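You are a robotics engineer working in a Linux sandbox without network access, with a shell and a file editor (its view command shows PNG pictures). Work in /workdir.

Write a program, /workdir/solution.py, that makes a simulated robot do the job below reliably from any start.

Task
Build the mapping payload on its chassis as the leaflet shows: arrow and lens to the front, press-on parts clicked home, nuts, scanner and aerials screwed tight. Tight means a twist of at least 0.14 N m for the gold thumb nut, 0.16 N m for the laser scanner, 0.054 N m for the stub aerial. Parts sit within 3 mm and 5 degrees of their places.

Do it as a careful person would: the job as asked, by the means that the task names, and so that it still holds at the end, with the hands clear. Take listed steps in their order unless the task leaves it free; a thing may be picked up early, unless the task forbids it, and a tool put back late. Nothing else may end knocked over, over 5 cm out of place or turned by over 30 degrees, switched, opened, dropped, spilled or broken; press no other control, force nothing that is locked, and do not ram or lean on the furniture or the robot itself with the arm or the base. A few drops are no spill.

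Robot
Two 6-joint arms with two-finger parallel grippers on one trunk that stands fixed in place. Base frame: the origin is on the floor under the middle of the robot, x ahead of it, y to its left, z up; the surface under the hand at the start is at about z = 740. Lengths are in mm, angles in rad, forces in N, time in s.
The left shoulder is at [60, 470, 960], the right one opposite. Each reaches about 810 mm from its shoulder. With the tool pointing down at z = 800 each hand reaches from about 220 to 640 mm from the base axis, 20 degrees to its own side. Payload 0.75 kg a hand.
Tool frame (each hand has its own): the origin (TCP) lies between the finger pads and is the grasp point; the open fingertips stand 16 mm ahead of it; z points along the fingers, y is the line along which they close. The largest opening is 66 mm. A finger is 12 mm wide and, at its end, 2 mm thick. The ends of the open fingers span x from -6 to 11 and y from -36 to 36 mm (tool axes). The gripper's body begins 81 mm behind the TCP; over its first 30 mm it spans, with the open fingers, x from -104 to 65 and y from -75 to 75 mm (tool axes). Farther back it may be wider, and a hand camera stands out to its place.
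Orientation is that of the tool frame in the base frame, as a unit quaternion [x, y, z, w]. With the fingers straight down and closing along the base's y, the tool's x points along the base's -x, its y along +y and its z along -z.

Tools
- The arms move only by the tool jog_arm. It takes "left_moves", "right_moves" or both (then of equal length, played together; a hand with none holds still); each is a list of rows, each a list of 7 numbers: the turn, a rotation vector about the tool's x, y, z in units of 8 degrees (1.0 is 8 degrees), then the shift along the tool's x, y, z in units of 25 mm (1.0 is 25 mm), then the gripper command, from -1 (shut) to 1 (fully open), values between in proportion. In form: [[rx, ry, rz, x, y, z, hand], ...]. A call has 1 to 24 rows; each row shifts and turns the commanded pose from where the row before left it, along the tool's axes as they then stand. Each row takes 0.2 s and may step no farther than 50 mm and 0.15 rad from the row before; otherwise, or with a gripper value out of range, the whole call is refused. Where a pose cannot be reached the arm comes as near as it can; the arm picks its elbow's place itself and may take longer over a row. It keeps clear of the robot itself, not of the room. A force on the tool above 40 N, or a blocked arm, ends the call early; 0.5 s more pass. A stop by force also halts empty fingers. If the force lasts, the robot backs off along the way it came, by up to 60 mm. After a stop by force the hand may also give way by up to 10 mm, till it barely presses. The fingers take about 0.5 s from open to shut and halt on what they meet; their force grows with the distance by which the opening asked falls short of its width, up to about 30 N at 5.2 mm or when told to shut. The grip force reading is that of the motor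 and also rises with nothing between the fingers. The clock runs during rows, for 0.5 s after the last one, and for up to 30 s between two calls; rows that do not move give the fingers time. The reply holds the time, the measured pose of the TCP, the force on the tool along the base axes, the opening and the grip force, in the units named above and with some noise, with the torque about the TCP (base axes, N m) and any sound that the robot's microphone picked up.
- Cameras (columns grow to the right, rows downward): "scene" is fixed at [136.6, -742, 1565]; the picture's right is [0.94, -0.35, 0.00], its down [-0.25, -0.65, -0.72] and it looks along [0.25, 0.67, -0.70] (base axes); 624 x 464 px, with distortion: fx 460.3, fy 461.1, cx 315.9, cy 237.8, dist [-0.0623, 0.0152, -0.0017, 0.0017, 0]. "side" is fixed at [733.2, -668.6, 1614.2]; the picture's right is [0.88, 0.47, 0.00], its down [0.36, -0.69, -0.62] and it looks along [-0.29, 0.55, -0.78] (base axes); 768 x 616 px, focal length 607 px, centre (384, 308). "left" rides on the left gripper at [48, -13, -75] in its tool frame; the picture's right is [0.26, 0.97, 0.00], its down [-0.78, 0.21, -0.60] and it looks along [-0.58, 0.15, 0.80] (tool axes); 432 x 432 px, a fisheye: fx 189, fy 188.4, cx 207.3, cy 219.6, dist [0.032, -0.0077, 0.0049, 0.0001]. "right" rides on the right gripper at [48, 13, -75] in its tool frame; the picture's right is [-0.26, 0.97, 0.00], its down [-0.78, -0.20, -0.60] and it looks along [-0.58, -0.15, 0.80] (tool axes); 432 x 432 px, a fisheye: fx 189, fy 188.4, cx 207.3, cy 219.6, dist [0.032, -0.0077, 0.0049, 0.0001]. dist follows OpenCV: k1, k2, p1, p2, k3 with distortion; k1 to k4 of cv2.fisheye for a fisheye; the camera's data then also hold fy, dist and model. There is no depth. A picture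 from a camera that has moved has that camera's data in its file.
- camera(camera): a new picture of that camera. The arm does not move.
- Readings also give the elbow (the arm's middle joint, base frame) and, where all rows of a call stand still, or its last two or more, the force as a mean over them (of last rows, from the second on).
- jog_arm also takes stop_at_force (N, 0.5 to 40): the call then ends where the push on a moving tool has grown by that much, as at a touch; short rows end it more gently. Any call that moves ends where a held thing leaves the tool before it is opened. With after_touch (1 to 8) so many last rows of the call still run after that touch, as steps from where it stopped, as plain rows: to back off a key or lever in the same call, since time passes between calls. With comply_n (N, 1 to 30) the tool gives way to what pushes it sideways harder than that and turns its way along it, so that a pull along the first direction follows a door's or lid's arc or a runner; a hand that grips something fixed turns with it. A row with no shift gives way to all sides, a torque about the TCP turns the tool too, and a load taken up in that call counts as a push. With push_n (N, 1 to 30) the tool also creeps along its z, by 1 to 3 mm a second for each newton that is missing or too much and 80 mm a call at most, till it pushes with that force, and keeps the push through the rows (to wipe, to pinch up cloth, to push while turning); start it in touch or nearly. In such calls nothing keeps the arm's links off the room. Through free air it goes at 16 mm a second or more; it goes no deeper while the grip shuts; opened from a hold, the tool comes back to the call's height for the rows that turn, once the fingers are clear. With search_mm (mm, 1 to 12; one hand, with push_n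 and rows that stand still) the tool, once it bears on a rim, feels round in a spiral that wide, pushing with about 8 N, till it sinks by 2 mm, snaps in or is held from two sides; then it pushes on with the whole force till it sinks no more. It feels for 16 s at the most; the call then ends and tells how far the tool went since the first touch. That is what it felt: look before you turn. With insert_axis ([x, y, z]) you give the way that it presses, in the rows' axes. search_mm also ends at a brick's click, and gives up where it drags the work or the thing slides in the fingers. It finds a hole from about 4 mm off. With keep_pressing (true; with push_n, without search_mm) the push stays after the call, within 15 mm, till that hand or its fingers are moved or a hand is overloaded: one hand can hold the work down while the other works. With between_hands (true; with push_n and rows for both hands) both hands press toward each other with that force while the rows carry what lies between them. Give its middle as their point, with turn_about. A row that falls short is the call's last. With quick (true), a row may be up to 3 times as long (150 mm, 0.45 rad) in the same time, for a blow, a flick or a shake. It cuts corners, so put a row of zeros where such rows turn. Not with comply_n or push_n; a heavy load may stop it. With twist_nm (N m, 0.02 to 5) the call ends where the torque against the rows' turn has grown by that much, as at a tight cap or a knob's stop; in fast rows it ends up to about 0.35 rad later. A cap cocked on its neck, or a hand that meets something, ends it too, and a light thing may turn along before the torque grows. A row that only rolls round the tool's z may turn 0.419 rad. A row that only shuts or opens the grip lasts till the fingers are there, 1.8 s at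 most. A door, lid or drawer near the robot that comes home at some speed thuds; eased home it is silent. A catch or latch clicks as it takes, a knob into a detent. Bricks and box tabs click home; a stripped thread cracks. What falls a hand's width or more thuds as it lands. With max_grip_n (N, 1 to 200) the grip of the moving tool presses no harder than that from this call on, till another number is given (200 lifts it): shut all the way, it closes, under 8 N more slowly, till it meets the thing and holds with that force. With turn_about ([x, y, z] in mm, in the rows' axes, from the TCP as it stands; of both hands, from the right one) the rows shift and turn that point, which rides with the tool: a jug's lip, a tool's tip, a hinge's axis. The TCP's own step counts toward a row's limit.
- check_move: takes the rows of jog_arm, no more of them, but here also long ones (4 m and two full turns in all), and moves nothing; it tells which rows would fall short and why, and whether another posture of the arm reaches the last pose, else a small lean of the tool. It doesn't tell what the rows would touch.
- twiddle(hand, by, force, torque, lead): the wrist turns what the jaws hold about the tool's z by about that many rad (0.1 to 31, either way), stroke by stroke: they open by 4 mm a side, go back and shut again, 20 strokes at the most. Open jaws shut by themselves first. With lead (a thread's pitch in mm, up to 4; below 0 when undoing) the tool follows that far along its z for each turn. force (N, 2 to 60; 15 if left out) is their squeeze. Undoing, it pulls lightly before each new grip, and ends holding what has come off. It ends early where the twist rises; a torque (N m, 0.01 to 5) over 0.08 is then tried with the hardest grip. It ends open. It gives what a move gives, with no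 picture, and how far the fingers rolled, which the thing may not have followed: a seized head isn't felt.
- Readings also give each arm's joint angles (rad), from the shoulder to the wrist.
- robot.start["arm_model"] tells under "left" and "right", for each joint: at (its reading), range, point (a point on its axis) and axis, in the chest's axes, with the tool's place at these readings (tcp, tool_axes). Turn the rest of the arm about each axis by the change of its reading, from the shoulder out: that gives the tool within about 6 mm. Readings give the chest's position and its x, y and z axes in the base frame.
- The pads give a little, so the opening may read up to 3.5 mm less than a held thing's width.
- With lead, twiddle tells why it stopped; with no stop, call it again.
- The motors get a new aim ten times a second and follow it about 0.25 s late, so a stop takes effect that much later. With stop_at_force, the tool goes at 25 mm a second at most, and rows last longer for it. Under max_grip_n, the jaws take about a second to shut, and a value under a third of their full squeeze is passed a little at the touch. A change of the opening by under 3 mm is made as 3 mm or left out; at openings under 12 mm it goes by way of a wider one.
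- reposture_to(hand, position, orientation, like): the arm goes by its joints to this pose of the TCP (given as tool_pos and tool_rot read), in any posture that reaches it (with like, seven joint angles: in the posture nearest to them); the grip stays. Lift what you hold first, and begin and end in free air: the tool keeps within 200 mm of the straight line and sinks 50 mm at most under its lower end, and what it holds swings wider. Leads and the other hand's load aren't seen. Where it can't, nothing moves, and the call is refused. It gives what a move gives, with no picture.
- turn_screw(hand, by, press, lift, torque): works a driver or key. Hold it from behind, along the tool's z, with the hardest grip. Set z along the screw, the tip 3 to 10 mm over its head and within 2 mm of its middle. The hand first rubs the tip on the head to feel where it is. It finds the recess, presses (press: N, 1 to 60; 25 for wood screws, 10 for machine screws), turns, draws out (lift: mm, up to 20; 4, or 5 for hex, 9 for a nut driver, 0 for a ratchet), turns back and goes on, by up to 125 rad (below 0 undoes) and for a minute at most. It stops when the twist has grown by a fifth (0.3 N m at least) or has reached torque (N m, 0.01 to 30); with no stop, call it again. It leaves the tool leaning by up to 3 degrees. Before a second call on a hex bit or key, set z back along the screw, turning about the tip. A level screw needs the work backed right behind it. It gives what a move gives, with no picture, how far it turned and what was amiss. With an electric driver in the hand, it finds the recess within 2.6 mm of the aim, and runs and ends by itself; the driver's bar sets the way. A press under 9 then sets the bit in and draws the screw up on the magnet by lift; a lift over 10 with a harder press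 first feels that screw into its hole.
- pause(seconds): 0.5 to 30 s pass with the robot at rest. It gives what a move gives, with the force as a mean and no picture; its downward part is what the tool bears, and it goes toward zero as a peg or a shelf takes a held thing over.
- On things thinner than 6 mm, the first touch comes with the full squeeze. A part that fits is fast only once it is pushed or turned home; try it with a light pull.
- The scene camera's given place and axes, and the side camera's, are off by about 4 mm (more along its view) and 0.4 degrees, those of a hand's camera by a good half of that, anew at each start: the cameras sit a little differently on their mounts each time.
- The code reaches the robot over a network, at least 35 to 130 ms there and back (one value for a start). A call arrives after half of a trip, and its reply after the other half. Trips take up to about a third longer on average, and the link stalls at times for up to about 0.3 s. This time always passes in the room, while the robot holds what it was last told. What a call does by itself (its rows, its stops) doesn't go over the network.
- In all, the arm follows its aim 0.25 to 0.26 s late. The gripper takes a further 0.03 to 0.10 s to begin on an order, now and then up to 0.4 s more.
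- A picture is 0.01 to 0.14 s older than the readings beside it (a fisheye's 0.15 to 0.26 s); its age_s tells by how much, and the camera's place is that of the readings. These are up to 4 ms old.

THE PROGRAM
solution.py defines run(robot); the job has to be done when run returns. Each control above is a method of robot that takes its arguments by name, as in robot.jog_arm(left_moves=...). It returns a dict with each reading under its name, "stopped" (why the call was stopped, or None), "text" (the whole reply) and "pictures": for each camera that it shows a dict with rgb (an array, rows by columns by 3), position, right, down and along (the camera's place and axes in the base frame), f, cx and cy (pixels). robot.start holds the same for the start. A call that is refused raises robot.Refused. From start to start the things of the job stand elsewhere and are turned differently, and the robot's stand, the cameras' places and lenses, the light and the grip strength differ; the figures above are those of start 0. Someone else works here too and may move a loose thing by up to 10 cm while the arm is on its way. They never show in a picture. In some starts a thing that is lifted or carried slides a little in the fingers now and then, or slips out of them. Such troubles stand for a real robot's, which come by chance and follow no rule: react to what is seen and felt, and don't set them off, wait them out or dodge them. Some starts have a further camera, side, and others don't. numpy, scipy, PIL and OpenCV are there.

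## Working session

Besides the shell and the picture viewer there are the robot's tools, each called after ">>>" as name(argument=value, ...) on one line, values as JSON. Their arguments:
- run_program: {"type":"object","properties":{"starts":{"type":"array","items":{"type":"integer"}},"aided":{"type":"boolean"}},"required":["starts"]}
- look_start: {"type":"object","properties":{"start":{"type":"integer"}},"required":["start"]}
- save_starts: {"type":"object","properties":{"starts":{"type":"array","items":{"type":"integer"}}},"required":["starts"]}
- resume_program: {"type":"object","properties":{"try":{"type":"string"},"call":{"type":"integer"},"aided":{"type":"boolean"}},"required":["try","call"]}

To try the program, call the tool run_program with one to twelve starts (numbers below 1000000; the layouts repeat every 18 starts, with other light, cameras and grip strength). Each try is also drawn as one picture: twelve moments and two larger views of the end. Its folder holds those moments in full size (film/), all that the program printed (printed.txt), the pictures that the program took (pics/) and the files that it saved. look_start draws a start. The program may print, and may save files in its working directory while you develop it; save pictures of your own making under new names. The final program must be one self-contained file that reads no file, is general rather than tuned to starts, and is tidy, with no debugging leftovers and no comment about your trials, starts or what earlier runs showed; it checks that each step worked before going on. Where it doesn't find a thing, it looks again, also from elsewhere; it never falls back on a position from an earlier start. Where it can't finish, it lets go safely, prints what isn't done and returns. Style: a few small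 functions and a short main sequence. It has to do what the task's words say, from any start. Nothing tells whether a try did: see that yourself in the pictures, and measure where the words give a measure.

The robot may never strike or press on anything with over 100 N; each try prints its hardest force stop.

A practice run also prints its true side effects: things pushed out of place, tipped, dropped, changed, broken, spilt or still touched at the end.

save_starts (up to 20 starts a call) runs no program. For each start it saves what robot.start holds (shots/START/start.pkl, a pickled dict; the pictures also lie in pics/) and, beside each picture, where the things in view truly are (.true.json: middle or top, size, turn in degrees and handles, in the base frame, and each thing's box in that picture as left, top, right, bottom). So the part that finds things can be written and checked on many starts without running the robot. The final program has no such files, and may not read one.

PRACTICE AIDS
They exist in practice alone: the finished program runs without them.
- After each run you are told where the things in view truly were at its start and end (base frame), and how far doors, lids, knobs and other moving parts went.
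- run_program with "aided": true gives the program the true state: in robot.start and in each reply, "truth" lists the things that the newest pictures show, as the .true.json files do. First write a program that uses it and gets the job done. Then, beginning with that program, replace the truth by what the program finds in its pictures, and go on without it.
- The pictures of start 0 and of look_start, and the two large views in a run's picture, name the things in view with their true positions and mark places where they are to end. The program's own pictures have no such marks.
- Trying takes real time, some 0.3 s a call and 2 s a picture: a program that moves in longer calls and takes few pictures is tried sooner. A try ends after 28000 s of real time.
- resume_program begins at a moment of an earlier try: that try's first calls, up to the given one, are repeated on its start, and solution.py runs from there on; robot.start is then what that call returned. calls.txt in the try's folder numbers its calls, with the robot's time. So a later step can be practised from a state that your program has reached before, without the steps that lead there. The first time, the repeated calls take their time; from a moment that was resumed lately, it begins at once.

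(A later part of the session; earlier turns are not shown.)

```bash
cd /workdir && cat src/g_plan.py
```

```text
# ----------------------------------------------------------------------------
# Planning: which arm takes a part, by which grip, and by way of which spots
# ----------------------------------------------------------------------------

Grip = collections.namedtuple("Grip", "pose width cost")
Hold = collections.namedtuple("Hold", "hand grip part stroke", defaults=[0])
Leg = collections.namedtuple("Leg", "cost take put last")
NO_LEG = Leg(np.inf, None, None, False)
DOWN = turn("y", 180)
REGRIP = 3.0
DRAWN_IN = collections.defaultdict(float, damper=2.0)  # How far the closing fingers draw a soft part in.


def grips(spot, width, azimuths, floor=None, inset=4.5, most=55, cost=0.0):
    """Grips on a spot of a part, closing along y turned by each azimuth, leaning by up to most degrees.

    The fingertips go inset beyond the spot or, given a floor, down to that height on the part."""
    out = []
    for azimuth, lean in itertools.product(azimuths, range(-most, most + 1, 5)):
        sine, cosine = abs(np.sin(np.radians(lean))), np.cos(np.radians(lean))
        depth = inset if floor is None else (spot[2] - floor - 5 * sine) / cosine
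        out.append(Grip(shift(*spot) @ turn("z", azimuth) @ turn("y", lean) @ DOWN @ shift(*(depth * UP - TIP)), width, cost))
    return out


ALONG_X, ALONG_Y, ALL_ROUND = (90, 270), (0, 180), range(0, 360, 10)
GRIPS = {
    "damper": [g._replace(cost=3.0 * (g.pose[2, 0] > -0.3)) for g in grips((0, 0, 8), 16, [0], inset=5.5, most=135)],
    "deck": [g for y in (0, 15, -15, 30, -30) for g in grips((0, y, 2.5), 58, ALONG_X, floor=0.5, cost=abs(y) / 30)],
    "board": [g for y in (0, 18, -18, 25, -25) for g in grips((0, y, 4), 45, ALONG_X, floor=1.0, cost=abs(y) / 30)],
    "heat sink": grips((0, 0, 10), 42, ALONG_X + ALONG_Y, floor=4),
    "fan": grips((0, 0, 6), 40, [0], floor=1.5),
    "motion sensor": grips((0, 0, 13), 22, ALONG_X, floor=7) + grips((0, 0, 13), 20, ALONG_Y, floor=7),
    "camera": grips((0, 0, 20), 22, ALONG_Y, floor=13) + grips((-8.2, 0, 18), 40.4, ALONG_X, most=135, cost=0.3),
    "bridge": [g for y in (0, 15, -15, 30, -30) for g in grips((0, y, 44), 48, ALONG_X, inset=4, cost=abs(y) / 30)],
    "nut": grips((0, 0, 9), 20, [0], floor=4.5),
    "scanner": grips((0, 0, 45), 56, [0], inset=5),
    "marker": grips((0, 0, 12), 18, [0]),
    "drive": [g for x, z in ((-1.5, 28), (-1.5, 35), (1.5, 32)) for g in grips((x, 0, z), 34, ALONG_Y, inset=4, most=135, cost=0.3 * (x > 0))]
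    + grips((0, 0, 35), 12, ALONG_X),
    "aerial": [g for z, width in ((32, 13.5), (48, 10), (58, 9.4), (68, 8.8)) for g in grips((0, 0, z), width, [0], most=60, cost=(z - 32) / 14)]
    + grips((0, 0, 28), 13.5, [0], inset=2.8, most=60, cost=3),
}


def rough_grips(thing):
    """Grips from any side that are good enough to bring a part to a better spot."""
    if thing.kind == "deck":
        return [g for y in DECK_STUDS for azimuth in ALL_ROUND
                for g in grips((0, y, 28), 4.6, [azimuth], inset=12, most=55 if thing.pose[2, 2] > 0.7 else 100,
                               cost=3 * np.sin(np.radians(azimuth)) ** 2)]
    if thing.kind == "bridge":
        legs = [g for y in DECK_STUDS for z in (8, 15) for g in grips((0, y, z), 14.3, ALONG_Y, most=175, cost=4 + 3 * thing.pose[2, 2])]
        return grips((0, 0, 50), 9.4, ALL_ROUND, floor=46.5) + clear_of(legs, thing.shape.skin[thing.shape.skin[:, 2] > 42], 6, 1)
    out, azimuths = [], np.array(ALL_ROUND) + heading(thing.pose[:3, np.abs(thing.pose[2, :3]).argmin()])
    outlines = np.array([carry(turn("z", -azimuth) @ thing.pose, thing.shape.points) for azimuth in azimuths])
    widths = np.ptp(outlines[..., 1], axis=1)
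    askew = widths - np.min([np.roll(widths, k) for k in range(-4, 5)], axis=0)
    for azimuth, low, high, excess in zip(azimuths, outlines.min(1), outlines.max(1), askew):
        floors = {low[2] + 1.5: 0, high[2] - 7: 0.4, high[2] - 5: 1.5}
        if thing.kind in ("damper", "marker"):
            for inset, cost in ((6, 0), (3, 30)):
                out += grips(carry(turn("z", azimuth), (low + high) / 2), high[1] - low[1], [azimuth], inset=inset, cost=cost + excess / 4)
            continue
        for floor, offset in itertools.product(floors, (0, 0.2, -0.2)) if high[1] - low[1] < 57 else ():
            spot = np.r_[(low + high)[:2] / 2, floor + 3] + [offset * (high[0] - low[0]), 0, 0]
            out += grips(carry(turn("z", azimuth), spot), high[1] - low[1], [azimuth], floor, cost=3 * abs(offset) + floors[floor] + excess / 4)
    return [grip._replace(pose=inverse(thing.pose) @ grip.pose) for grip in out]


def variants(kind):
    period = SYMMETRY.get(kind, 360) or 15
    return np.array([turn("z", angle) for angle in range(0, 360, period)])


class Field:
    """A shape's distances on a grid, to look many points up at once."""

    def __init__(self, shape, step):
        self.low, self.step = (shape.low - 12).astype(np.float32), step
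        xs, ys, zs = (np.arange(a, b + 12, step) for a, b in zip(self.low, shape.high))
        plane = np.stack(np.meshgrid(0, ys, zs, indexing="ij"), -1).reshape(-1, 3)
        self.values = np.array([shape.distance(plane + [x, 0, 0]).reshape(len(ys), -1) for x in xs], np.float32)

    def __call__(self, points):
        cells = ((points - self.low) / self.step + 0.5).astype(np.int16).clip(0, np.array(self.values.shape, np.int16) - 1)
        return self.values[cells[..., 0], cells[..., 1], cells[..., 2]]


@functools.lru_cache(None)
def hand_fields():
    solids = hand_shape("right", 0).solids
    return Field(Shape(solids[0:4:2]), 1.0), Field(Shape(solids[4:]), 3.0)


def room(side, tools, gaps, points):
    """How near the hand comes to any of the points, for each tool pose and opening."""
    finger, body = hand_fields()
    found = np.full(len(tools), 12.0)
    for first in range(0, len(tools) * (len(points) > 0), 64):
        some = slice(first, first + 64)
        local = (points - tools[some, None, :3, 3]).astype(np.float32) @ tools[some, :3, :3].astype(np.float32)
        local[..., 1] *= 1 if side == "right" else -1
        found[some] = body(local).min(1) - 3
        local[..., 1] = np.abs(local[..., 1]) - gaps[some, None] / 2
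        found[some] = np.minimum(found[some], finger(local).min(1))
    return found


def corners(side, tools, gaps):
    """The corners of a hand for each tool pose and opening, and which of them are on the fingers."""
    shut, ajar = hand_shape(side, 0).points, hand_shape(side, 1).points
    return (shut + gaps[:, None, None] * (ajar - shut)) @ tools[:, :3, :3].swapaxes(1, 2) + tools[:, None, :3, 3], shut[:, 2] > -60


def above_table(side, tools, gaps):
    """How far the fingertips stay above the table, and the rest of the hand off the table and the robot's body."""
    points, fingers = corners(side, tools, gaps)
    x, _, z = np.moveaxis(points, -1, 0)
    off_body = np.maximum(x - 195, z - 850 - 300 * (np.abs(tools[:, 1, 3:]) > 330))
    return z[:, fingers].min(1) - TABLE_Z, np.minimum(np.where(fingers, np.inf, z - TABLE_Z), off_body + 3).min(1)


def headroom(side, tools, gaps, relief):
    """How far the corners of a hand stay above the broad faces of a relief."""
    points, fingers = corners(side, tools, gaps)
    return (points[..., 2] - relief(points) - 3 * ~fingers).min(1)


def relief_of(world, near, but):
    """Looks up the tops of what stands about a spot, less 2 mm all round."""
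    scene = [(thing.shape, thing.pose) for thing in world.known if thing is not but and not thing.holder]
    tops = from_above(scene, near + lattice(200, 161))[0].reshape(161, 161)
    tops = np.pad(cv2.erode(np.where(tops > TABLE_Z, tops, 0), np.ones((3, 3))), 1)
    return lambda points: tops[tuple(np.moveaxis(((points - near)[..., :2] / 2.5 + 81.5).astype(int).clip(0, 162), -1, 0))]


def obstacles(world, near, but, reach=230):
    """Points on all that stands about a spot, the nearest closest together."""
    points = np.vstack([carry(t.pose, t.shape.skin) for t in world.known if t is not but and not t.holder])
    away = norm((points - near)[:, :2])
    points, away = points[away < reach], away[away < reach]
    cells = np.c_[away < 55, (points / np.where(away < 55, 2.0, 6.0)[:, None]).round()]
    return points[np.unique(cells, axis=0, return_index=True)[1]]


def strain(hand, tools, caution):
    """The cost of tool poses to the arm: infinite out of reach, high at a limit, when stretched or when leaning far."""
    joints = solve(hand.side, tools) - hand.errors[OFFSETS]
    lean, spare = np.arccos(np.clip(-tools[..., 2, 2], -1, 1)), leeway(joints).clip(-1)
    straight = 9 * np.exp((LOWEST[2] - joints[..., 2]) / 0.09)
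    return np.where(spare > -0.05, 0.6 * lean ** 2 + 1.2 * np.exp(-spare / caution) + straight + (4 - 100 * spare) * (spare < 0), np.inf)


def clear_of(some, points, slack, least):
    """Those of some grips that keep clear of points on the part itself."""
    poses, widths, _ = (np.array(column) for column in zip(*some))
    return list(itertools.compress(some, np.minimum(*(room(side, poses, widths + slack, points) for side in SHOULDER)) > least))


@functools.lru_cache(None)
def firm_grips(kind):
    return clear_of(GRIPS[kind], SHAPES[kind].skin, 6, 1)


class Station:
    """A pose of a part, with the cost of holding it there for each arm and grip; after setbacks, other grips get a chance."""

    caution = 0.15

    def __init__(self, world, thing, pose, slack=14, rough=None):
        self.world, self.thing, self.pose, self.checked = world, thing, pose, False
        self.grips = rough or firm_grips(thing.kind)
        self.parts = pose[None] if rough else pose @ variants(thing.kind)
        poses, widths, costs = (np.array(column) for column in zip(*self.grips))
        self.tools = (self.parts[:, None] @ poses).reshape(-1, 4, 4)
        self.gaps = np.tile(np.minimum(widths + slack, 66), len(self.parts))
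        self.each = np.full((2, len(self.tools)), np.inf)
        for each, hand in zip(self.each, world.hands):
            free = np.flatnonzero((self.tools[:, 2, 2] < -0.4) & (norm(self.tools[:, :3, 3] - HAND * self.tools[:, :3, 2] - SHOULDER[hand.side]) < 606))
            if len(free):
                tips, body = above_table(hand.side, self.tools[free], self.gaps[free])
                near = np.where((tips > 0.2 - DRAWN_IN[thing.kind] / 2) & (body > 3), np.exp(-(body.clip(3) - 3) / 5), np.inf)
                each[free] = strain(hand, self.tools[free], self.caution) + near + costs[free % len(costs)] / 2
        self.each += 0.5 * thing.setbacks * world.whims.random(self.each.shape)

    @property
    def cost(self):
        return self.each.reshape(2, len(self.parts), -1).min(1)

    def check(self):
        """Adds what it costs to come near other things."""
        middle = carry(self.pose, self.thing.shape.centre)
        points, relief = obstacles(self.world, middle, self.thing), relief_of(self.world, middle, self.thing)
        for costs, hand in zip(self.each, self.world.hands):
            free = np.isfinite(costs)
            poses = hand.side, self.tools[free], self.gaps[free]
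            left = np.minimum(room(*poses, points), headroom(*poses, relief))
            costs[free] += np.where(left > -1.2, 3 * np.exp(-left / 2.5) + 8 * (left < 0.4), np.inf)
        self.checked = True
        return self

    def hold(self, arm, grip):
        variant = self.each[arm].reshape(len(self.parts), -1)[:, grip].argmin()
        return Hold(self.world.hands[arm], self.grips[grip], self.parts[variant])


class Turning(Station):
    """The seat of a threaded part: a grip is the better there, the longer the clockwise stroke that it allows."""

    caution = 0.3

    def check(self):
        each = super().check().each.reshape(2, len(self.parts), -1)
        joints = np.array([solve(side, self.tools) for side in SHOULDER]).reshape(*each.shape, 6)
        steps = np.abs(joints - np.roll(joints, 1, axis=1))
        each += np.where(steps.max(-1) < 0.75, steps @ [8, 8, 4, 3, 3, 0], np.inf)
        strokes = np.arange(2, 17)
        worst = np.maximum.accumulate([np.roll(each, k, axis=1) for k in range(17)])[strokes]
        totals = worst + 16 / strokes[:, None, None, None]
        self.each, self.strokes = totals.min(0).reshape(2, -1), 15 * strokes[totals.argmin(0)]
        return self

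    def hold(self, arm, grip):
        variant = self.each[arm].reshape(len(self.parts), -1)[:, grip].argmin()
        return super().hold(arm, grip)._replace(stroke=self.strokes[arm, variant, grip])


def on_table(world, points, margin):
    low, high = world.table
    return ((points[..., :2] > np.add(low, margin)) & (points[..., :2] < np.subtract(high, margin))).all(-1)


def free_spots(world, thing):
    """A few open spots of the table: good for the left arm, for the right one, and for both."""
    spots = np.array(list(itertools.product(range(240, 601, 20), range(-440, 441, 20))), float)
    spots = spots[on_table(world, spots, 25 + thing.shape.radius / 2)]
    points = obstacles(world, np.zeros(3), thing, np.inf)
    tree = cKDTree(points[:, :2])
    size = np.sort(thing.shape.high - thing.shape.low)[1] / 2
    opening = np.minimum(tree.query(spots)[0] - size, 110)
    misses = [np.abs(norm(spots - shoulder[:2]) - 450) for shoulder in SHOULDER.values()]
    chosen = []
    for miss in (np.maximum(*misses), *misses):
        score = np.where(opening > 18, opening - 0.7 * miss, -np.inf)
        for _ in range(3):
            for spot in chosen:
                score[norm(spots - spot) < 55] = -np.inf
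            if np.isfinite(score.max()):
                chosen.append(spots[score.argmax()])
    return chosen, points


def rests(world, thing, tilted=None):
    """Poses on open spots of the table, where the part can be put down: upright or as it lies, or else tilted as given."""
    spots, points = free_spots(world, thing)
    ways = [turn("z", yaw) for yaw in range(0, SYMMETRY.get(thing.kind, 360) or 1, 30)] if tilted is None else []
    if tilted is not None or thing.pose[2, 2] < 0.7:
        pose = thing.pose if tilted is None else tilted
        lying = shift(*-carry(pose, thing.shape.centre)[:2], -carry(pose, thing.shape.points)[:, 2].min()) @ pose
        ways += [turn("z", yaw) @ lying for yaw in range(0, 360, 30)]
    poses = [shift(*spot, TABLE_Z) @ way for spot, way in itertools.product(spots, ways)]
    low, high = thing.shape.low - 14, thing.shape.high + 14
    return [pose for pose in poses for local in [carry(inverse(pose), points)]
            if not ((local > low) & (local < high)).all(1).any() and on_table(world, carry(pose, thing.shape.points), 12).all()]


def lowest(costs):
    return np.unravel_index(costs.argmin(), costs.shape)


def onward(stations, goal):
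    """For each station: the cost from there to the goal, with a further regrip at most, and the stations that this leans on."""
    costs = np.array([station.cost for station in stations])
    direct = (costs + goal.cost).min((1, 2))
    second = costs + direct[:, None, None] + REGRIP
    by_second = (costs + second.min(0)).reshape(len(costs), -1)
    helpers = second.argmin(0).ravel()[by_second.argmin(1)]
    leaning = [[station, stations[k]] if far < near else [station] for station, k, far, near in zip(stations, helpers, by_second.min(1), direct)]
    return np.minimum(direct, by_second.min(1)), leaning


def first_leg(start, puts, stations, goal, limit):
    """The cheapest way to take the part and put it on one of the stations, if it costs less than limit in all."""
    while True:
        costs, leaning = onward(stations, goal)
        totals = start.cost + np.array([put.cost for put in puts]) + costs[:, None, None] + REGRIP
        index, arm, grip = lowest(totals)
        unchecked = [station for station in [puts[index], *leaning[index]] if not station.checked]
        if totals.min() >= limit:
            return None
        if not unchecked:
            return Leg(totals.min(), start.hold(arm, grip), puts[index].hold(arm, grip), False)
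        unchecked[0].check()


def plan(world, thing, goal, direct=True):
    """The first leg of the cheapest way of a part to its seat; unless it may be direct, that leg ends on the table."""
    start = Station(world, thing, thing.pose).check()
    best = lowest(start.cost + goal.cost)
    leg = Leg((start.cost + goal.cost)[best] if direct else np.inf, start.hold(*best), goal.hold(*best), True)
    stations = [Station(world, thing, pose) for pose in rests(world, thing)] if leg.cost > REGRIP + goal.cost.min() + 0.5 else []
    if stations:
        leg = first_leg(start, stations, stations, goal, leg.cost) or leg
    rough = rough_grips(thing) if stations and start.cost.min() > 2.5 else []
    if rough:
        costs = Station(world, thing, thing.pose, 9, rough).check().cost.min(0)
        rough = [rough[k] for k in np.argsort(costs)[:12]]
        alike = [s for s in stations if s.pose[2, :3] @ thing.pose[2, :3] > 0.85]
        puts = [Station(world, thing, s.pose, 12, rough) for s in stations]
        for put, station in zip(puts, stations):
            put.each += 1.5 if station in alike else np.inf
        leg = first_leg(Station(world, thing, thing.pose, 9, rough).check(), puts, stations, goal, leg.cost) or leg
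    return leg


def righting(world, thing):
    """A leg that turns a fallen part as far towards upright as one grip allows; let go there, it may tip the rest of the way."""
    start, offers = Station(world, thing, thing.pose, 9, rough_grips(thing)).check(), []
    tools = np.array([shift(450) @ turn("y", lean) @ DOWN for lean in np.arange(-60, 61, 2.5)])
    for k in np.flatnonzero(np.isfinite(start.cost.min(0))):
        parts = tools @ inverse(start.grips[k].pose)
        tools[:, 2, 3] += TABLE_Z - (parts[:, 2, :3] @ thing.shape.points.T + parts[:, 2, 3:]).min(1)
        tips, body = above_table("left", tools, np.full(len(tools), min(start.grips[k].width + 12, 66)))
        tilts, heights = np.arccos(parts[:, 2, 2].clip(-1, 1)), (parts[:, 2, :3] @ (thing.shape.balance - thing.shape.points).T).max(1)
        tipping_back = (np.gradient(heights) * np.gradient(tilts) < 0) & (tilts > 0.06)
        tilts = np.where((tips > 0.5) & (body > 7), tilts + tipping_back, np.inf)
        offers.append((start.cost[:, k] + 6 * tilts.min() + 3 * (tilts.min() > 0.06), k, parts[tilts.argmin()]))
    leg = NO_LEG
    for costs, k, tilted in sorted(offers, key=lambda offer: offer[0].min())[:10]:
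        puts = sorted((Station(world, thing, pose, 12, [start.grips[k]]) for pose in rests(world, thing, tilted)),
                      key=lambda put: (costs + put.cost[:, 0]).min())
        for put, arm in itertools.product([put.check() for put in puts[:2]], range(2)):
            if costs[arm] + put.cost[arm, 0] < leg.cost:
                leg = Leg(costs[arm] + put.cost[arm, 0], start.hold(arm, k), put.hold(arm, 0), False)
    return leg


def poking(world, thing, over):
    """A part with the ways to set the lowest corner of the shut fingertips on its top, over a given point."""
    spot = np.r_[over[:2], from_above([(thing.shape, thing.pose)], over[None] + 0.1)[0]]
    tips = [Grip(inverse(thing.pose) @ shift(*spot) @ turn("z", azimuth) @ turn("y", lean) @ DOWN @ shift(*-TIP + [corner, 0, 0]), 0, 0)
            for azimuth in ALL_ROUND for lean in range(-60, 61, 5) for corner in [np.clip(lean / 3, -4.6, 4.6)]]
    higher = thing.shape.skin[carry(thing.pose, thing.shape.skin)[:, 2] > spot[2] + 1]
    return Station(world, thing, thing.pose, 0, clear_of(tips, higher, 0, 2.5) or tips).check()


def dragging(world, thing):
    """The best way to draw a low part over the table: its cost, the hold and the shift. Round parts follow badly."""
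    start, offers = poking(world, thing, thing.centre), [(np.inf, None, None)]
    arm, grip = lowest(start.cost)
    hold, points = start.hold(arm, grip), obstacles(world, thing.centre, thing)
    for step in ring(60, 12) if thing.centre[2] < TABLE_Z + 18 and np.isfinite(start.cost.min()) else ():
        poses = [shift(*share * step) @ thing.pose for share in (0.2, 0.45, 0.7, 1)]
        if all(thing.shape.distance(carry(inverse(pose), points)).min() > -1 and on_table(world, pose[:3, 3], 20) for pose in poses):
            cost = max(Station(world, thing, pose, 0, [hold.grip]).check().cost[arm, 0] for pose in poses)
            cost += min(Station(world, thing, poses[-1]).check().cost.min(), 25) + 30 * (SYMMETRY.get(thing.kind) == 0)
            offers.append((cost + 0.02 * abs(norm((poses[-1][:3, 3] - SHOULDER[hold.hand.side])[:2]) - 450), hold, np.r_[step, 0]))
    return min(offers, key=lambda offer: offer[0])
```

```bash
cd /workdir && cat src/i_handle.py src/k_job.py
```

```text
# ----------------------------------------------------------------------------
# Taking parts up, setting them down and pressing them home
# ----------------------------------------------------------------------------

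LOOSE_FITS = ("deck", "heat sink", "motion sensor", "bridge")
CLICKING = ("damper", "board", "fan", "camera", "drive", "marker")


def grasp(world, thing, hold, slack=14):
    """Shuts the fingers on a part."""
    hand, drawn_in = hold.hand, DRAWN_IN[thing.kind]
    grip = hold.grip._replace(pose=hold.grip.pose @ shift(z=-drawn_in))
    park(world, other(world, hand))
    thing.place = thing.place @ min(variants(thing.kind), key=lambda v: norm(difference(thing.pose @ v, hold.part)[3:]))
    hand.opening = min(grip.width + slack, 66)
    clear = carry(thing.pose, thing.shape.points)[:, 2].max() - carry(thing.pose @ grip.pose, TIP)[2]
    travel(world, hand, shift(z=clear + 22) @ thing.pose @ grip.pose)
    if look(world, hand, thing)[0] < 0.3:
        raise Setback(f"the {thing.kind} is not where it was")
    glide(hand, shift(z=12) @ thing.pose @ grip.pose)
    look(world, hand, thing)
    glide(hand, thing.pose @ grip.pose)
    if not settle(hand, thing.pose @ grip.pose, 1.3, 1.0):
        raise Setback(f"the fingers do not get round the {thing.kind}")
    look(world, hand, thing)
    note(world, "at", thing.kind, hand.side, "miss", carry(hand.pose, TIP) - carry(thing.pose @ grip.pose, TIP))
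    hand.grip(0)
    if not 0.55 * grip.width - 2 < hand.gap < grip.width + 8:
        raise Setback(f"the fingers missed the {thing.kind}")
    centred = inverse(hand.pose) @ thing.pose
    centred[1:3, 3] -= carry(centred @ grip.pose, TIP)[1], drawn_in
    world.reset(thing, hand.pose @ centred, spread(0.3, 0.3, 1, 1), hand)
    world.loosen(thing, max(drawn_in, 0.8), 4)
    hand.load = thing


def way_out(world, thing):
    """The shortest level shift that gets a part out from under the plate of the chassis."""
    points = carry(inverse(world.chassis.pose) @ thing.pose, thing.shape.skin)
    points = points[points[:, 2] < PLATE_Z - 3, :2]
    shifts = (far * np.array(way) for far in range(0, 90, 5) for way in ((1, 0), (-1, 0), (0, 1), (0, -1)))
    return next((step for step in shifts if not (np.abs(points + step) < (74, 128)).all(1).any()), np.zeros(2))


def draw_out(world, hand, thing):
    """Slides a held part out from under the plate; as it may swivel in the fingers, step by step."""
    pose = shift(z=3) @ hand.pose
    for _ in range(10):
        aside = way_out(world, thing)
        if not aside.any():
            return
        pose = shift(*13 * unit(aside)) @ pose
        glide(hand, pose, free=False)
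        look(world, hand, thing)
        note(world, "drawn", aside, truly(world, thing))
    raise Setback(f"the {thing.kind} is caught under the chassis")


def take(world, thing, hold):
    """Grips a part and lifts it."""
    hand = hold.hand
    grasp(world, thing, hold)
    draw_out(world, hand, thing)
    glide(hand, shift(z=30) @ hand.pose)
    quality = look(world, hand, thing)[0]
    note(world, "held", quality, difference(inverse(hold.grip.pose), thing.place) * DEG, "gap", hand.gap, "of", hold.grip.width)
    if quality < 0.18 or norm(carry(thing.place @ hold.grip.pose, TIP) - TIP) > 5.5:
        raise Setback(f"the {thing.kind} lies askew in the fingers")


def bent(hand, point, force):
    """How far the joints give when the tool pushes straight down on a point."""
    return jacobian(hand.side, hand.true_joints, point)[2] * -force / 1000 / STIFFNESS


def bear(hand, point, force, rest=3):
    """Pushes straight down on a point, from where the joints were last led."""
    aim = hand.aimed(hand.goal, hand.way) + bent(hand, point, force)
    hand.send([(hand.aim + aim) / 2] * (rest > 0) + [aim] * max(rest, 1))


def relax(hand):
    """Takes the push off, and leaves the tool where it is."""
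    hand.goal, hand.way = hand.joints.copy(), np.zeros(6)
    hand.send(np.linspace(hand.aim, hand.aimed(hand.goal, hand.way), 3)[1:])


def let_go(world, hand, slack=8):
    """Opens the fingers and lifts them off what they held."""
    relax(hand)
    if hand.load:
        world.reset(hand.load, hand.load.pose, spread(1.5, 1.5, 2, 3))
    hand.load = None
    hand.grip(hand.gap + 2 + slack)
    glide(hand, shift(z=30) @ hand.pose)


def set_down(world, thing, hold):
    """Puts the held part on the table."""
    hand = hold.hand
    travel(world, hand, shift(z=20) @ hold.part @ inverse(thing.place))
    look(world, hand, thing)
    glide(hand, shift(z=6) @ hold.part @ inverse(thing.place))
    glide(hand, shift(z=-1) @ hold.part @ inverse(thing.place), free=False)
    bear(hand, thing.centre, 1.5)
    note(world, "set down", difference(hold.part, thing.pose) * DEG)
    where = thing.pose[:2, 3] - hold.part[:2, 3]
    let_go(world, hand, 12)
    world.reset(thing, shift(*where) @ hold.part, spread(2.5, 0.2, 0.3, 8))
    quality = look(world, hand, thing)[0]
    note(world, "lies", quality, truly(world, thing))
    if quality < 0.4:
        raise Setback(f"the {thing.kind} did not stay as it was put")


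def put_aside(world, hand):
    """Puts the held part on an open spot of the table, by whatever grip it is held."""
    thing, arm = hand.load, world.hands.index(hand)
    grip = [Grip(inverse(thing.place), hand.gap, 0)]
    stations = sorted((Station(world, thing, pose, 12, grip) for pose in rests(world, thing)), key=lambda station: station.cost[arm, 0])
    station = min((station.check() for station in stations[:12]), key=lambda station: station.cost[arm, 0], default=None)
    if station and np.isfinite(station.cost[arm, 0]):
        return set_down(world, thing, station.hold(arm, 0))
    spot = min(free_spots(world, thing)[0], key=lambda spot: abs(norm(spot - SHOULDER[hand.side][:2]) - 380))
    pose = shift(*spot, TABLE_Z) @ turn("z", heading(spot - SHOULDER[hand.side][:2])) @ DOWN @ thing.place
    bottom = min(carry(pose, thing.shape.points)[:, 2].min(), TABLE_Z - TIP[2] - 1)
    return set_down(world, thing, Hold(hand, None, shift(z=TABLE_Z - bottom) @ pose))


def touch(world, thing, hold):
    """Sets the shut fingertips on a part."""
    hand, grip = hold.hand, hold.grip
    park(world, other(world, hand))
    travel(world, hand, shift(z=85) @ thing.pose @ grip.pose)
    hand.grip(0)
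    glide(hand, shift(z=20) @ thing.pose @ grip.pose)
    look(world, hand, thing)
    glide(hand, shift(z=3) @ thing.pose @ grip.pose)
    settle(hand, shift(z=3) @ thing.pose @ grip.pose, 1.2, 2.0)
    glide(hand, shift(z=-1) @ thing.pose @ grip.pose, rest=0, free=False)


def drag(world, thing, hold, way):
    """Draws a part over the table, with the shut fingertips on its top."""
    hand = hold.hand
    touch(world, thing, hold)
    start, push = thing.pose @ hold.grip.pose, bent(hand, thing.centre, 6)
    bear(hand, thing.centre, 6)
    hand.lead([hand.joints_for(shift(*share * way) @ start) for share in eased(20)], 1, push)
    relax(hand)
    glide(hand, shift(z=35) @ hand.pose)
    thing.place = shift(*way * bool(SYMMETRY.get(thing.kind, 360))) @ thing.place
    locate(world, thing)


def next_leg(world, thing, goal, direct=True):
    """The next leg of a part's way; if it lies badly for the fingers, it is first dragged to a better spot."""
    for drags in (3, 2, 1, 0):
        leg = NO_LEG if thing.kind == "marker" and thing.pose[2, 2] < 0.9 else plan(world, thing, goal, direct)
        if leg.cost > goal.cost.min() + 10 and thing.pose[2, 2] < 0.9:
            upright = righting(world, thing)
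            leg = upright if upright.cost + goal.cost.min() + 10 < leg.cost else leg
        worth = leg.cost - goal.cost.min() - 6 + thing.setbacks
        cost, hold, way = dragging(world, thing) if drags and worth > 8 else (np.inf, None, None)
        note(world, "DRAG?", thing.kind, leg.cost, worth, cost, way) if hold else None
        if not cost < worth:
            return leg
        drag(world, thing, hold, way)


def bring(world, thing, goal):
    """Takes a part up by a grip that suits its seat, putting it down to grip it anew if need be."""
    for _ in range(5):
        leg = next_leg(world, thing, goal)
        if not np.isfinite(leg.cost):
            break
        note(world, "PLAN", thing.kind, leg.cost, leg.take.hand.side, leg.last, (leg.take.part @ leg.take.grip.pose)[:3, 2], (leg.put.part @ leg.put.grip.pose)[:3, 2], leg.put.part[:3, 3], leg.put.part[2, 2])
        take(world, thing, leg.take)
        if leg.last:
            return leg.put
        set_down(world, thing, leg.put)
        if thing.kind == "marker":
            locate(world, thing)
    raise Setback(f"there is no way to grip the {thing.kind}")


class Fitting:
    """A held part on its way into its seat on a base. Offsets count outward from the arm, across, and up."""

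    def __init__(self, world, thing, base, seat, rim):
        self.world, self.thing, self.base, self.seat, self.hand = world, thing, base, seat, thing.holder
        self.rim, self.top = rim, rim - 0.8
        self.axes = turn("z", heading((base.pose @ seat)[:3, 3] - SHOULDER[self.hand.side]))[:3, :3]

    def tool(self, *offset):
        return shift(*self.axes @ offset) @ self.base.pose @ self.seat @ inverse(self.thing.place)

    @property
    def offset(self):
        return (self.thing.pose - self.base.pose @ self.seat)[:3, 3] @ self.axes

    @property
    def snapped(self):
        return self.world.clicks > 0

    def look(self):
        """Looks at the part and at what it goes on; tells how well the part is seen."""
        qualities = look(self.world, self.hand, *dict.fromkeys([self.world.chassis, self.base, self.thing]))
        note(self.world, "look", *qualities, self.offset, truly(self.world, self.thing))
        return qualities[-1]

    def lean_on(self, force, *offset, rest=1):
        """Leads the part to an offset while it bears down."""
        goal = self.hand.joints_for(self.tool(*offset))
        self.hand.way = np.where(np.abs(goal - self.hand.goal) > 3e-4, np.sign(goal - self.hand.goal), self.hand.way)
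        self.hand.way[1], self.hand.goal = 1, goal
        bear(self.hand, self.thing.pose[:3, 3], force, rest)

    def land(self, *spot):
        """Sets the part on the rim, anew if it comes down wide of the spot; returns the offset it was aimed at."""
        aim = np.array(spot)
        for left in (2, 1, 0):
            glide(self.hand, self.tool(aim[0] - 0.5, aim[1], self.rim + 3))
            aim[1] -= np.clip(self.offset[1] - spot[1], -1, 1) / 2
            glide(self.hand, self.tool(*aim, self.rim - 2), rest=0, free=False)
            self.lean_on(3, *aim, min(self.offset[2], self.rim - 1))
            miss = self.offset[:2] - spot
            note(self.world, "land", miss, self.offset[2] - self.rim)
            if not left or self.snapped or (miss[0] > -1.5 and (abs(miss[1]) < 1.5 or self.offset[2] < self.rim - 1.5)):
                return aim
            aim -= 0.6 * miss.clip(-3, 3)

    def sweep(self, lane, reach):
        """Sets the part on the rim short of the opening and slides it outward; tells whether it went in."""
        rim, (first, lane) = self.rim, self.land(-reach - 0.5, lane)
        track = [self.offset]  # dev
        for ahead in first + np.arange(1, 2 * reach + 4.5):
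            self.top = max(self.top, self.offset[2])
            blocked = self.offset[0] < ahead - 4.5 and self.offset[2] < rim - 0.5
            if self.snapped or blocked or self.offset[2] < min(self.top - 2.2, rim) or self.offset[0] > reach:
                break
            self.lean_on(3, ahead, lane, self.offset[2], rest=0)
            track.append(self.offset)  # dev
        note(self.world, "sweep", lane, " ".join("(%.1f %.1f %.1f)" % tuple(t) for t in track), self.snapped, blocked)
        return self.snapped or blocked or self.offset[2] < min(self.top - 2.2, rim)

    def sink(self):
        """Follows the part down as far as it goes under a light push; tells whether it is seen to be in."""
        hand = self.hand
        while self.offset[2] > 2.5 and norm(self.offset[:2]) < 6 and not self.snapped:
            height = self.offset[2]
            glide(hand, self.tool(*self.offset[:2], max(height - 8, 1)), rest=0, free=False)
            bear(hand, self.thing.pose[:3, 3], 3)
            note(self.world, "sink", self.offset, hand.force)
            if self.offset[2] > height - 1:
                break
        hand.goal = hand.joints.copy()
        self.look()
        return self.snapped or (norm(self.offset[:2]) < 4.5 and self.offset[2] < min(self.rim + 0.5, 10))

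    def jiggle(self):
        """Moves a loose-fitting part about under a light push till all its pins are in; tells whether they are."""
        for spot in [self.offset[:2], (0, 0), (1.5, 0), (0, 1.5), (-1.5, 0), (0, -1.5), (3, 0), (0, 3), (-3, 0), (0, -3), (0, 0)]:
            self.lean_on(5, *spot, max(self.offset[2] - 1.5, 0))
            note(self.world, "jiggle", self.offset, self.hand.force)
            if self.offset[2] < 1.5:
                break
        return self.offset[2] < 2.2

    def wriggle(self):
        """Circles under a growing push till a part that sticks on its pin clicks, or gives way in the fingers."""
        start = self.offset
        for force, spot in itertools.product((9, 13, 17), ring(1.4, 5)):
            if self.snapped or self.hand.stopped or self.offset[2] < min(start[2] - 2.5, 0):
                break
            self.lean_on(force, *start[:2] + spot, self.offset[2])
            note(self.world, "wriggle", force, self.offset, self.hand.force, self.snapped)

    def enter(self):
        """Comes near in stages, looking at the part and its base, and feels for the opening lane by lane."""
        travel(self.world, self.hand, self.tool(-6, 0, self.rim + 25))
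        self.look()
        lanes = np.array([(0, 3), (1.8, 3), (-1.8, 3), (0.6, 4.5), (-0.6, 4.5), (3.4, 4), (-3.4, 4)])
        for lane, reach in lanes * (0.7 if self.thing.kind == "marker" else 1):
            glide(self.hand, self.tool(-reach - 3, lane, self.rim + 9))
            self.look()
            if self.sweep(lane, reach) and self.sink() and (self.thing.kind not in LOOSE_FITS or self.jiggle()):
                return
            glide(self.hand, self.tool(*self.offset[:2], self.rim + 12), rest=0, free=False)
            if self.thing.kind in THREADS and self.offset[2] < self.rim - 1 and self.sink():
                return
        raise Setback(f"the {self.thing.kind} does not go in")


def force_home(world, hand, point, most, clicks, give=9.0):
    """Pushes down on a point harder and harder, till the count of clicks is reached or the tool slides off."""
    start = hand.pose
    for force in range(6, most + 1, 3):
        if world.clicks >= clicks or hand.stopped or norm(hand.force) > 33 or norm((hand.pose - start)[:3, 3]) > give:
            break
        bear(hand, point, force)
        note(world, "push", force, difference(start, hand.pose)[:3], hand.force, world.clicks, (hand.stopped or "")[:60])


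def push_on(world, thing, most, clicks):
    """Presses on the middle of a part with the shut fingertips, if they can get at it."""
    station = poking(world, thing, thing.pose[:3, 3])
    if np.isfinite(station.cost.min()):
        hold = station.hold(*lowest(station.cost))
        touch(world, thing, hold)
        force_home(world, hold.hand, carry(hold.hand.pose, TIP), most, clicks)
        relax(hold.hand)
        glide(hold.hand, shift(z=25) @ hold.hand.pose)
# ----------------------------------------------------------------------------
# The job: each part, what it goes on, its seat there, and how far above the seat it meets the rim
# ----------------------------------------------------------------------------

Step = collections.namedtuple("Step", "kind base seat rim")
JOB = (
    [Step("damper", "chassis", shift(x, y, PLATE_Z), 6) for x, y in DAMPER_PINS]
    + [Step("deck", "chassis", shift(z=PLATE_Z + 17), 5.8),
       Step("board", "deck", shift(z=3.3), 4.6),
       Step("heat sink", "board", shift(z=9.5), 6.7),
       Step("fan", "heat sink", shift(z=14), 4),
       Step("camera", "deck", shift(0, -78, 3.3), 4.5),
       Step("motion sensor", "deck", shift(0, 79, 3.3), 4.5),
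       Step("bridge", "deck", shift(z=3.3), 58.6)]
    + [Step("nut", "bridge", shift(0, y, 46), 13) for y in DECK_STUDS]
    + [Step("scanner", "bridge", shift(z=46), 7.5),
       Step("drive", "chassis", shift(-54, 0, PLATE_Z), 11.7)]
    + [Step("marker", "chassis", shift(x, y, PLATE_Z + height), 6) for x, y, height in POSTS]
    + [Step("aerial", "chassis", shift(x, y, PLATE_Z + 3.7), 7.3) for x, y in AERIAL_STUDS])


def misfit(fitting):
    """How far the released part is seen to be off its seat at the worst, sideways and upward."""
    thing, seat = fitting.thing, fitting.base.pose @ fitting.seat
    points = thing.shape.points * ([1, 1, 1] if SYMMETRY.get(thing.kind, 360) else [0, 0, 1])
    misses = carry(thing.pose, points) - carry(seat, points)
    note(fitting.world, "misfit", norm(misses[:, :2]).max(), misses[:, 2].max(), truly(fitting.world, thing))
    return norm(misses[:, :2]).max(), misses[:, 2].max()


def press(fitting):
    """Presses a part that is in its opening home, lets go, and sees to it that it sits."""
    world, thing, hand = fitting.world, fitting.thing, fitting.hand
    clicking = thing.kind in CLICKING
    force_home(world, hand, thing.pose[:3, 3], 9 if thing.kind == "marker" else 15 * clicking, 1)
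    if thing.kind == "marker":
        fitting.wriggle()
        force_home(world, hand, thing.pose[:3, 3], 24, 1, 2)
        if not fitting.snapped:
            raise Setback("the marker does not click")
    let_go(world, hand)
    seen = fitting.look()
    across, up = misfit(fitting)
    if not (clicking and fitting.snapped) and (seen < 0.25 or across > 4.5 or (up > 6 and not clicking)):
        raise Setback(f"the {thing.kind} is not on its seat")
    if clicking and not fitting.snapped:
        push_on(world, thing, 33, 1)
    for part in reversed([part for part in world.built if part.kind in CLICKING]):
        if world.clicks < 0:
            push_on(world, part, 24, 0)
    if clicking and not fitting.snapped:
        raise Setback(f"the {thing.kind} is not yet home")


def in_opening(thing, seat, rim):
    """Whether a part already stands in its opening, the right way round; one that was screwed on is given more doubt."""
    misses = np.array([difference(seat @ variant, thing.pose) for variant in variants(thing.kind)]) / (2.2 if thing.turns > 0.5 else 1)
    return norm(misses[0, :2]) < 3.5 and -3 < misses[0, 2] < min(rim, 9) and norm(misses[:, 3:]).min() < 0.2


def base_of(world, step):
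    return next(part for part in world.things if part.kind == step.base)


def install(world, thing, step):
    base = base_of(world, step)
    locate(world, thing)
    goal = (Turning if step.kind in THREADS else Station)(world, thing, base.pose @ step.seat, 8).check()
    placed = step.kind not in LOOSE_FITS and in_opening(thing, goal.pose, step.rim)
    hold = goal.hold(*lowest(goal.cost)) if placed else bring(world, thing, goal)
    if placed:
        grasp(world, thing, hold, 8)
    fitting = Fitting(world, thing, base, step.seat @ inverse(goal.pose) @ hold.part, step.rim)
    if not placed:
        thing.turns = 0.0
        fitting.enter()
    if step.kind in THREADS:
        screw(fitting, hold)
    else:
        press(fitting)
    world.attach(thing, base, fitting.seat, spread(0.5, 0.6, 0.4, 0.4))
    world.built.append(thing)
    fitting.look()


def recover(world):
    """Frees both hands: what they hold goes back on the table."""
    for hand in world.hands:
        for _ in range(3):
                if not hand.load and hand.opening == 0 and hand.gap > 1.5:
                    hand.grip(hand.gap + 12, max_grip_n=200)
                if not parked(hand):
                    glide(hand, shift(z=np.clip(950 - hand.pose[2, 3], 0, 70)) @ hand.pose, free=False)
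                if hand.load:
                    look(world, hand, hand.load)
                    put_aside(world, hand)
                break


def seat_on_chassis(kind):
    step = next(step for step in JOB if step.kind == kind)
    return step.seat if step.base == "chassis" else seat_on_chassis(step.base) @ step.seat


def hemmed_in(world, thing):
    """Whether a low part lies behind the chassis, where the hands will not get at it past the payload."""
    x, y, z = carry(inverse(world.chassis.pose), thing.centre)
    return not thing.lost and thing.kind in GRIPS and thing.kind != "damper" and x > 70 and abs(y) < 150 and z < 20


def fetch(world, thing):
    """Brings a part that is hard to get at to an open spot."""
    locate(world, thing)
    leg = next_leg(world, thing, Station(world, thing, world.chassis.pose @ seat_on_chassis(thing.kind), 8), direct=False)
    note(world, "PLAN room", thing.kind, leg.cost, leg.take.hand.side, (leg.take.part @ leg.take.grip.pose)[:3, 2], leg.put.part[:3, 3])
    if 8 < leg.cost < np.inf:
        take(world, thing, leg.take)
        set_down(world, thing, leg.put)


def attempt(action, world, thing, *details):
    """Does something with a part and tells whether that worked; if not, the hands are freed for another try."""
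    try:
        action(world, thing, *details)
        return True
    except Exception as setback:
        note(world, "SETBACK", setback, "" if isinstance(setback, Setback) else traceback.format_exc()[-900:])
        print(f"Setback: {setback}.")
    thing.setbacks += 1
    recover(world)
    return False


def make_room(world):
    """Clears the low parts from behind the chassis, before the payload hides them."""
    for thing in world.things * 2:
        if hemmed_in(world, thing):
            attempt(fetch, world, thing)


def part_for(world, step):
    """The loose part nearest to a seat; one that gives trouble makes way for its like, unless it is on that seat."""
    seat = (base_of(world, step).pose @ step.seat)[:2, 3]
    ways = {part: norm(part.centre[:2] - seat) for part in world.things if part.kind == step.kind and part not in world.built}
    return min(ways, key=lambda part: ways[part] + 200 * (part.setbacks // 3) * (ways[part] > 10))


def build(world, step):
    """Builds one part in, with several tries; tells whether that worked."""
    for hand in world.hands:
        hand.clicks = 0
    return any(attempt(install, world, part_for(world, step), step) for _ in range(20))


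def run(robot):
    world, left = World(robot), list(JOB)
    try:
        get_bearings(world)
        make_room(world)
        while left and build(world, left[0]):
            left.pop(0)
    except Exception as setback:
        print(f"Stopped: {setback}.")
    recover(world)
    for hand in world.hands:
            park(world, hand)
    print("Not built in: " + ", ".join(step.kind for step in left) + "." if left else "The payload is built.")
```

```bash
cd /workdir && cat u1.py u2.py r6.py; cat ed.py; nproc; cat src/j_screw.py
```

```text
"""Offline replay of pictures of an unaided run, with a world borrowed from an aided run of the same layout."""
from sv2 import *
import json
from PIL import Image
class Fake:
    def __init__(s,run): s.run=run; s.n=None
    def camera(s,camera):
        p=glob.glob(f'{s.run}/pics/{s.n:03d}_{camera}.png')[0]; j=json.load(open(p[:-3]+'json')); j['rgb']=np.array(Image.open(p).convert('RGB'))
        return {'pictures':{camera:j}}
def shot(w,n):
    p=[p for p in glob.glob(f'{w.robot.run}/pics/{n:03d}_*.png') if 'left' in p or 'right' in p][0]
    h=w.hands['right' in p]; o=other(w,h); o.joints=o.joints_for(PARKING[o.side]); o.known=None; h.gap=66; w.robot.n=n
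    return w.shoot(h)
def numbers(run): return sorted(int(os.path.basename(p).split('_')[0]) for p in glob.glob(run+'/pics/*.png') if 'left' in p or 'right' in p)
def borrowed(run,ck,count=28):
    w,ex=load(R(),ck); w.robot=Fake(run)
    for h in w.hands:
        h.errors[:]=0; w.doubt[h.slot]=0; w.doubt[:,h.slot]=0; w.doubt[h.slot,h.slot]=np.diag(ARM_SPREAD**2+1e-14); h.known=None
    things=w.things; seen=set(); lost=[t.lost for t in things]
    for t in things[1:]: t.lost=True
    for n in [n for n in numbers(run) if n>0][:count]:
        p=shot(w,n); w.fit(p,None)
        if p.hand.side not in seen:
            seen.add(p.hand.side); sight=Sight(p,w.scene(p.hand)[-2:]); pose=sight.match(SHAPES['chassis'],w.chassis.pose,lattice(60,21)).pose
            pose=max((sight.match(SHAPES['chassis'],pose@turn('z',y),lattice(16,9)) for y in range(-9,10,3)),key=lambda f:f.score).pose
            q=w.fit(p,w.chassis,pose)
        else: q=w.fit(p,w.chassis)
        print('%.2f'%q,end=' ')
    print()
    for t,l in zip(things,lost): t.lost=l
    for t in things[1:]:
        if t in w.built or t.kind in FIXTURES: pass
    return w
def tilt(T): return np.degrees(np.arccos(T[2,2].clip(-1,1)))
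def lean(T): return np.degrees(np.arccos(-T[2,2]))
if __name__=='__main__':
    w=borrowed('runs/052_start414','runs/049_start306/ck_step17.pkl')
    print(w.chassis.pose[:3,3],[(t.kind,t.centre.round()) for t in w.things if t not in w.built])
    a=[t for t in w.things if t.kind=='aerial']; x=max(a,key=lambda t:t.centre[1]); x.lost=True
    for ns in ([1519,1522],[1525,1528,1531],[1534,1537]):
        sights=sights_of(w,[shot(w,n) for n in ns]); last=np.array([563,62,740.]); ways=usual_ways('aerial')+attitudes('aerial')[1:]
        t=time.time(); g=ground_of(w,last,160)
        print(ns,'suspects',suspects(sights,g,'aerial',ways[0],9).round().tolist())
        for f in candidates(w,sights,g,x,ways,1): print('   ',round(f.score,2),carry(f.pose,x.shape.centre),tilt(f.pose).round())
        f=judged(w,sights,x,np.array([636,162,740.]),ways); print('   real',f.score,carry(f.pose,x.shape.centre),tilt(f.pose),time.time()-t)
        f=judged(w,sights,x,np.array([563,62,766.]),[shift(z=5)]+ways); print('   stud',f.score,carry(f.pose,x.shape.centre),tilt(f.pose),time.time()-t)
from u1 import *
from r6 import chain
w=borrowed('runs/052_start414','runs/049_start306/ck_step17.pkl')
a=[t for t in w.things if t.kind=='aerial']; x=max(a,key=lambda t:t.centre[1]); y=min(a,key=lambda t:t.centre[1]); x.lost=y.lost=True
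A=attitudes('aerial'); print([tilt(T).round() for T in A])
for ns in ([1836,1837],[1841,1844],[1844,1847],[1853,1856],[1885,1891],[1903,1906],[1937,1940],[2024,2027],[2066,2069]):
    sights=sights_of(w,[shot(w,n) for n in ns]); 
    pose=w.chassis.pose@JOB[17].seat; spot=under(ground_of(w,pose[:3,3],60),pose[:3,3]); ways=[shift(*-spot)@pose]+usual_ways('aerial')+A[1:]
    f=judged(w,sights,x,spot,ways); print(ns,'on stud %.2f'%f.score,f.pose[:3,3]-pose[:3,3],tilt(f.pose).round())
ly=[T for T in A if 60<tilt(T)<120][0]
for ns in ([1519,1522],[1525,1528,1531],[1534,1537]):
    sights=sights_of(w,[shot(w,n) for n in ns]); g=ground_of(w,np.array([563,62,740.]),160); t=time.time()
    for f in candidates(w,sights,g,x,[ly]+[T for T in A if T is not ly],1): print(ns,'   ',round(f.score,2),carry(f.pose,x.shape.centre),tilt(f.pose).round(),time.time()-t)
f=judged(w,sights,x,np.array([636,162,740.]),A); fitted(w,sights,x,f.pose); print(x.pose[:3,2],x.centre)
P=x.pose.copy()
chain(w,x,JOB[17])
for yaw in (60,120,180,240,300):
    x.place=about(carry(P,x.shape.centre),yaw)@P; print('yaw',yaw); chain(w,x,JOB[17])
from sv2 import *
def lean(T): return np.degrees(np.arccos(-T[2,2]))
def chain(w,x,step):
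    g=(Turning if step.kind in THREADS else Station)(w,x,w.chassis.pose@seat_on_chassis(step.kind) if step.kind!='damper' else w.chassis.pose@step.seat,8).check()
    for _ in range(5):
        t=time.time(); leg=plan(w,x,g); how='plan'
        if not np.isfinite(leg.cost) and x.pose[2,2]<0.9: leg=righting(w,x); how='right'
        if not np.isfinite(leg.cost): print('  none',time.time()-t); return
        print('  %s %.1f %s lean %.0f>%.0f tilt %.0f>%.0f at %s gripcost %.0f %.1fs'%(how,leg.cost,leg.take.hand.side,lean(leg.take.part@leg.take.grip.pose),lean(leg.put.part@leg.put.grip.pose),180-lean(x.pose),180-lean(leg.put.part),leg.put.part[:3,3],leg.take.grip.cost,time.time()-t))
        if leg.last: return
        x.place=leg.put.part
if __name__=='__main__':
    w,ex=load(R(),'runs/046_start213/ck_stock.pkl'); b=[t for t in w.things if t.kind=='bridge'][0]
    for yaw in (-17,163,60,110):
        b.place=shift(392,-268,740)@turn('z',yaw)@attitudes('bridge')[1]; print('bridge',yaw); chain(w,b,JOB[10])
    w,ex=load(R(),'runs/047_start212/ck_stock.pkl'); x=[t for t in w.things if t.kind=='damper'][0]; print(x.pose)
    chain(w,x,JOB[3])
def sub(f,a,b,n=1):
    p='/workdir/src/'+f+'.py'; t=open(p).read(); assert t.count(a)>=1 and (n==0 or t.count(a)==n),(f,t.count(a),a[:60]); open(p,'w').write(t.replace(a,b))
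2
# ----------------------------------------------------------------------------
# Screwing: strokes about the upright axis of the thread, with the tool leaning as need be
# ----------------------------------------------------------------------------

Thread = collections.namedtuple("Thread", "pitch turns beyond twist squeeze")
THREADS = {"nut": Thread(0.8, 6, 0.3, 0.14, 200), "scanner": Thread(1.27, 3, 0.12, 0.16, 14), "aerial": Thread(0.7, 3, 0.3, 0.054, 200)}


def about(point, degrees):
    return shift(*point) @ turn("z", degrees) @ shift(*-point)


def swing(hand, tool, pivot, start, end, push=None):
    """Turns a tool pose about an upright axis from one angle to another."""
    angles = start + (end - start) * eased(int(abs(end - start) / 7.4) + (4 if abs(end - start) > 15 else 2))
    path = np.array([hand.joints_for(about(pivot, angle) @ tool) for angle in angles])
    if np.abs(np.diff([hand.joints, *path], axis=0)).max() > 1:
        raise Setback(f"the {hand.side} wrist cannot turn that far")
    hand.lead(path, 0, push)


def scope(hand, pivot, most):
    """How far, up to most degrees, the tool can be turned clockwise about an upright axis before the arm comes to a limit."""
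    angles = np.arange(15, most + 1, 5)
    joints = np.array([hand.joints_for(about(pivot, -angle) @ hand.pose) for angle in angles])
    return angles[np.cumprod((leeway(joints) > -0.06) & (joints[:, 2] > LOWEST[2] + 0.06))[1:].sum()]


def twist(hand):
    """The torque against a clockwise turn about the upright, as the wrist feels it."""
    return hand.torque @ hand.pose[:3, 2] / hand.pose[2, 2]


def regrip(fitting, hold, angle, width, looking):
    """Opens the fingers, takes them back by an angle and shuts them on the part again."""
    world, thing, hand = fitting.world, fitting.thing, fitting.hand
    hand.anchor()
    hand.grip(width + 10)
    swing(hand, thing.pose @ hold.grip.pose, thing.pose[:3, 3], -angle, 0)
    world.doubt[thing.slot, thing.slot] += spread(0, 0.3, 0, 0)
    if looking and fitting.look() < 0.2:
        raise Setback(f"the {thing.kind} has left its thread")
    if not settle(hand, thing.pose @ hold.grip.pose, 1.4, 1.6):
        raise Setback(f"the fingers do not get round the {thing.kind}")
    hand.grip(0, max_grip_n=THREADS[thing.kind].squeeze)
    if abs(hand.gap - width) > 4:
        raise Setback(f"the fingers missed the {thing.kind}")


def stroke(fitting, most, easy):
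    """Turns the part by up to most degrees; near the end of the thread bit by bit, feeling for the twist to rise.

    Returns the angle, and how often the twist was enough. The twists of easy running are added to easy."""
    thing, hand, thread = fitting.thing, fitting.hand, THREADS[fitting.thing.kind]
    tool, pivot, angle, firm = hand.pose, thing.pose[:3, 3], 0.0, 0
    hand.goal, push, most = hand.joints, bent(hand, pivot, 3), scope(hand, pivot, most)
    while angle < most - 4 and not (angle and hand.stopped):
        running = 360 * (thread.turns - thing.turns) - 20
        step = min(max(running, 13), most - angle)
        swing(hand, tool, pivot, -angle, -angle - step, push)
        angle, thing.turns = angle + step, thing.turns + step / 360
        note(fitting.world, "stroke", thing.turns, "twist", twist(hand), twist(hand) - np.median(easy), difference(about(pivot, -angle) @ tool, hand.pose) * DEG, hand.force, hand.gap)
        if running > 13:
            easy.append(twist(hand))
        elif twist(hand) - np.median(easy) > 1.15 * thread.twist:
            firm, most = firm + 1, min(most, angle + 39)
    if hand.stopped and (running > 13 or norm(hand.force) > 30):
        raise Setback(f"the {hand.side} arm was held up")
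    return angle, firm


def screw(fitting, hold):
    """Turns a part that stands on its thread, stroke by stroke, till it is tight and the pads slip on it."""
    world, thing, hand, thread = fitting.world, fitting.thing, fitting.hand, THREADS[fitting.thing.kind]
    world.attach(thing, fitting.base, shift(z=fitting.offset[2]) @ fitting.seat, spread(0.3, 1.0, 0.5, 0.1))
    hand.load, width, easy, firm = None, hand.gap, [0.05], 0
    for count in itertools.count():
        angle, felt = stroke(fitting, hold.stroke, easy)
        firm += felt
        if thing.turns > thread.turns + (thread.beyond if firm > 2 else 2.5):
            break
        thing.place = shift(z=-np.clip(fitting.offset[2], 0, thread.pitch * angle / 360)) @ thing.place
        regrip(fitting, hold, angle, width, count % 2 == 0)
    hand.anchor()
    hand.grip(width + 10, max_grip_n=200)
    let_go(world, hand, 0)
    if fitting.look() < 0.2 or fitting.offset[2] > (4.2 if firm > 2 else 1.5):
        thing.turns = thread.turns
        raise Setback(f"the {thing.kind} does not get tight")
```

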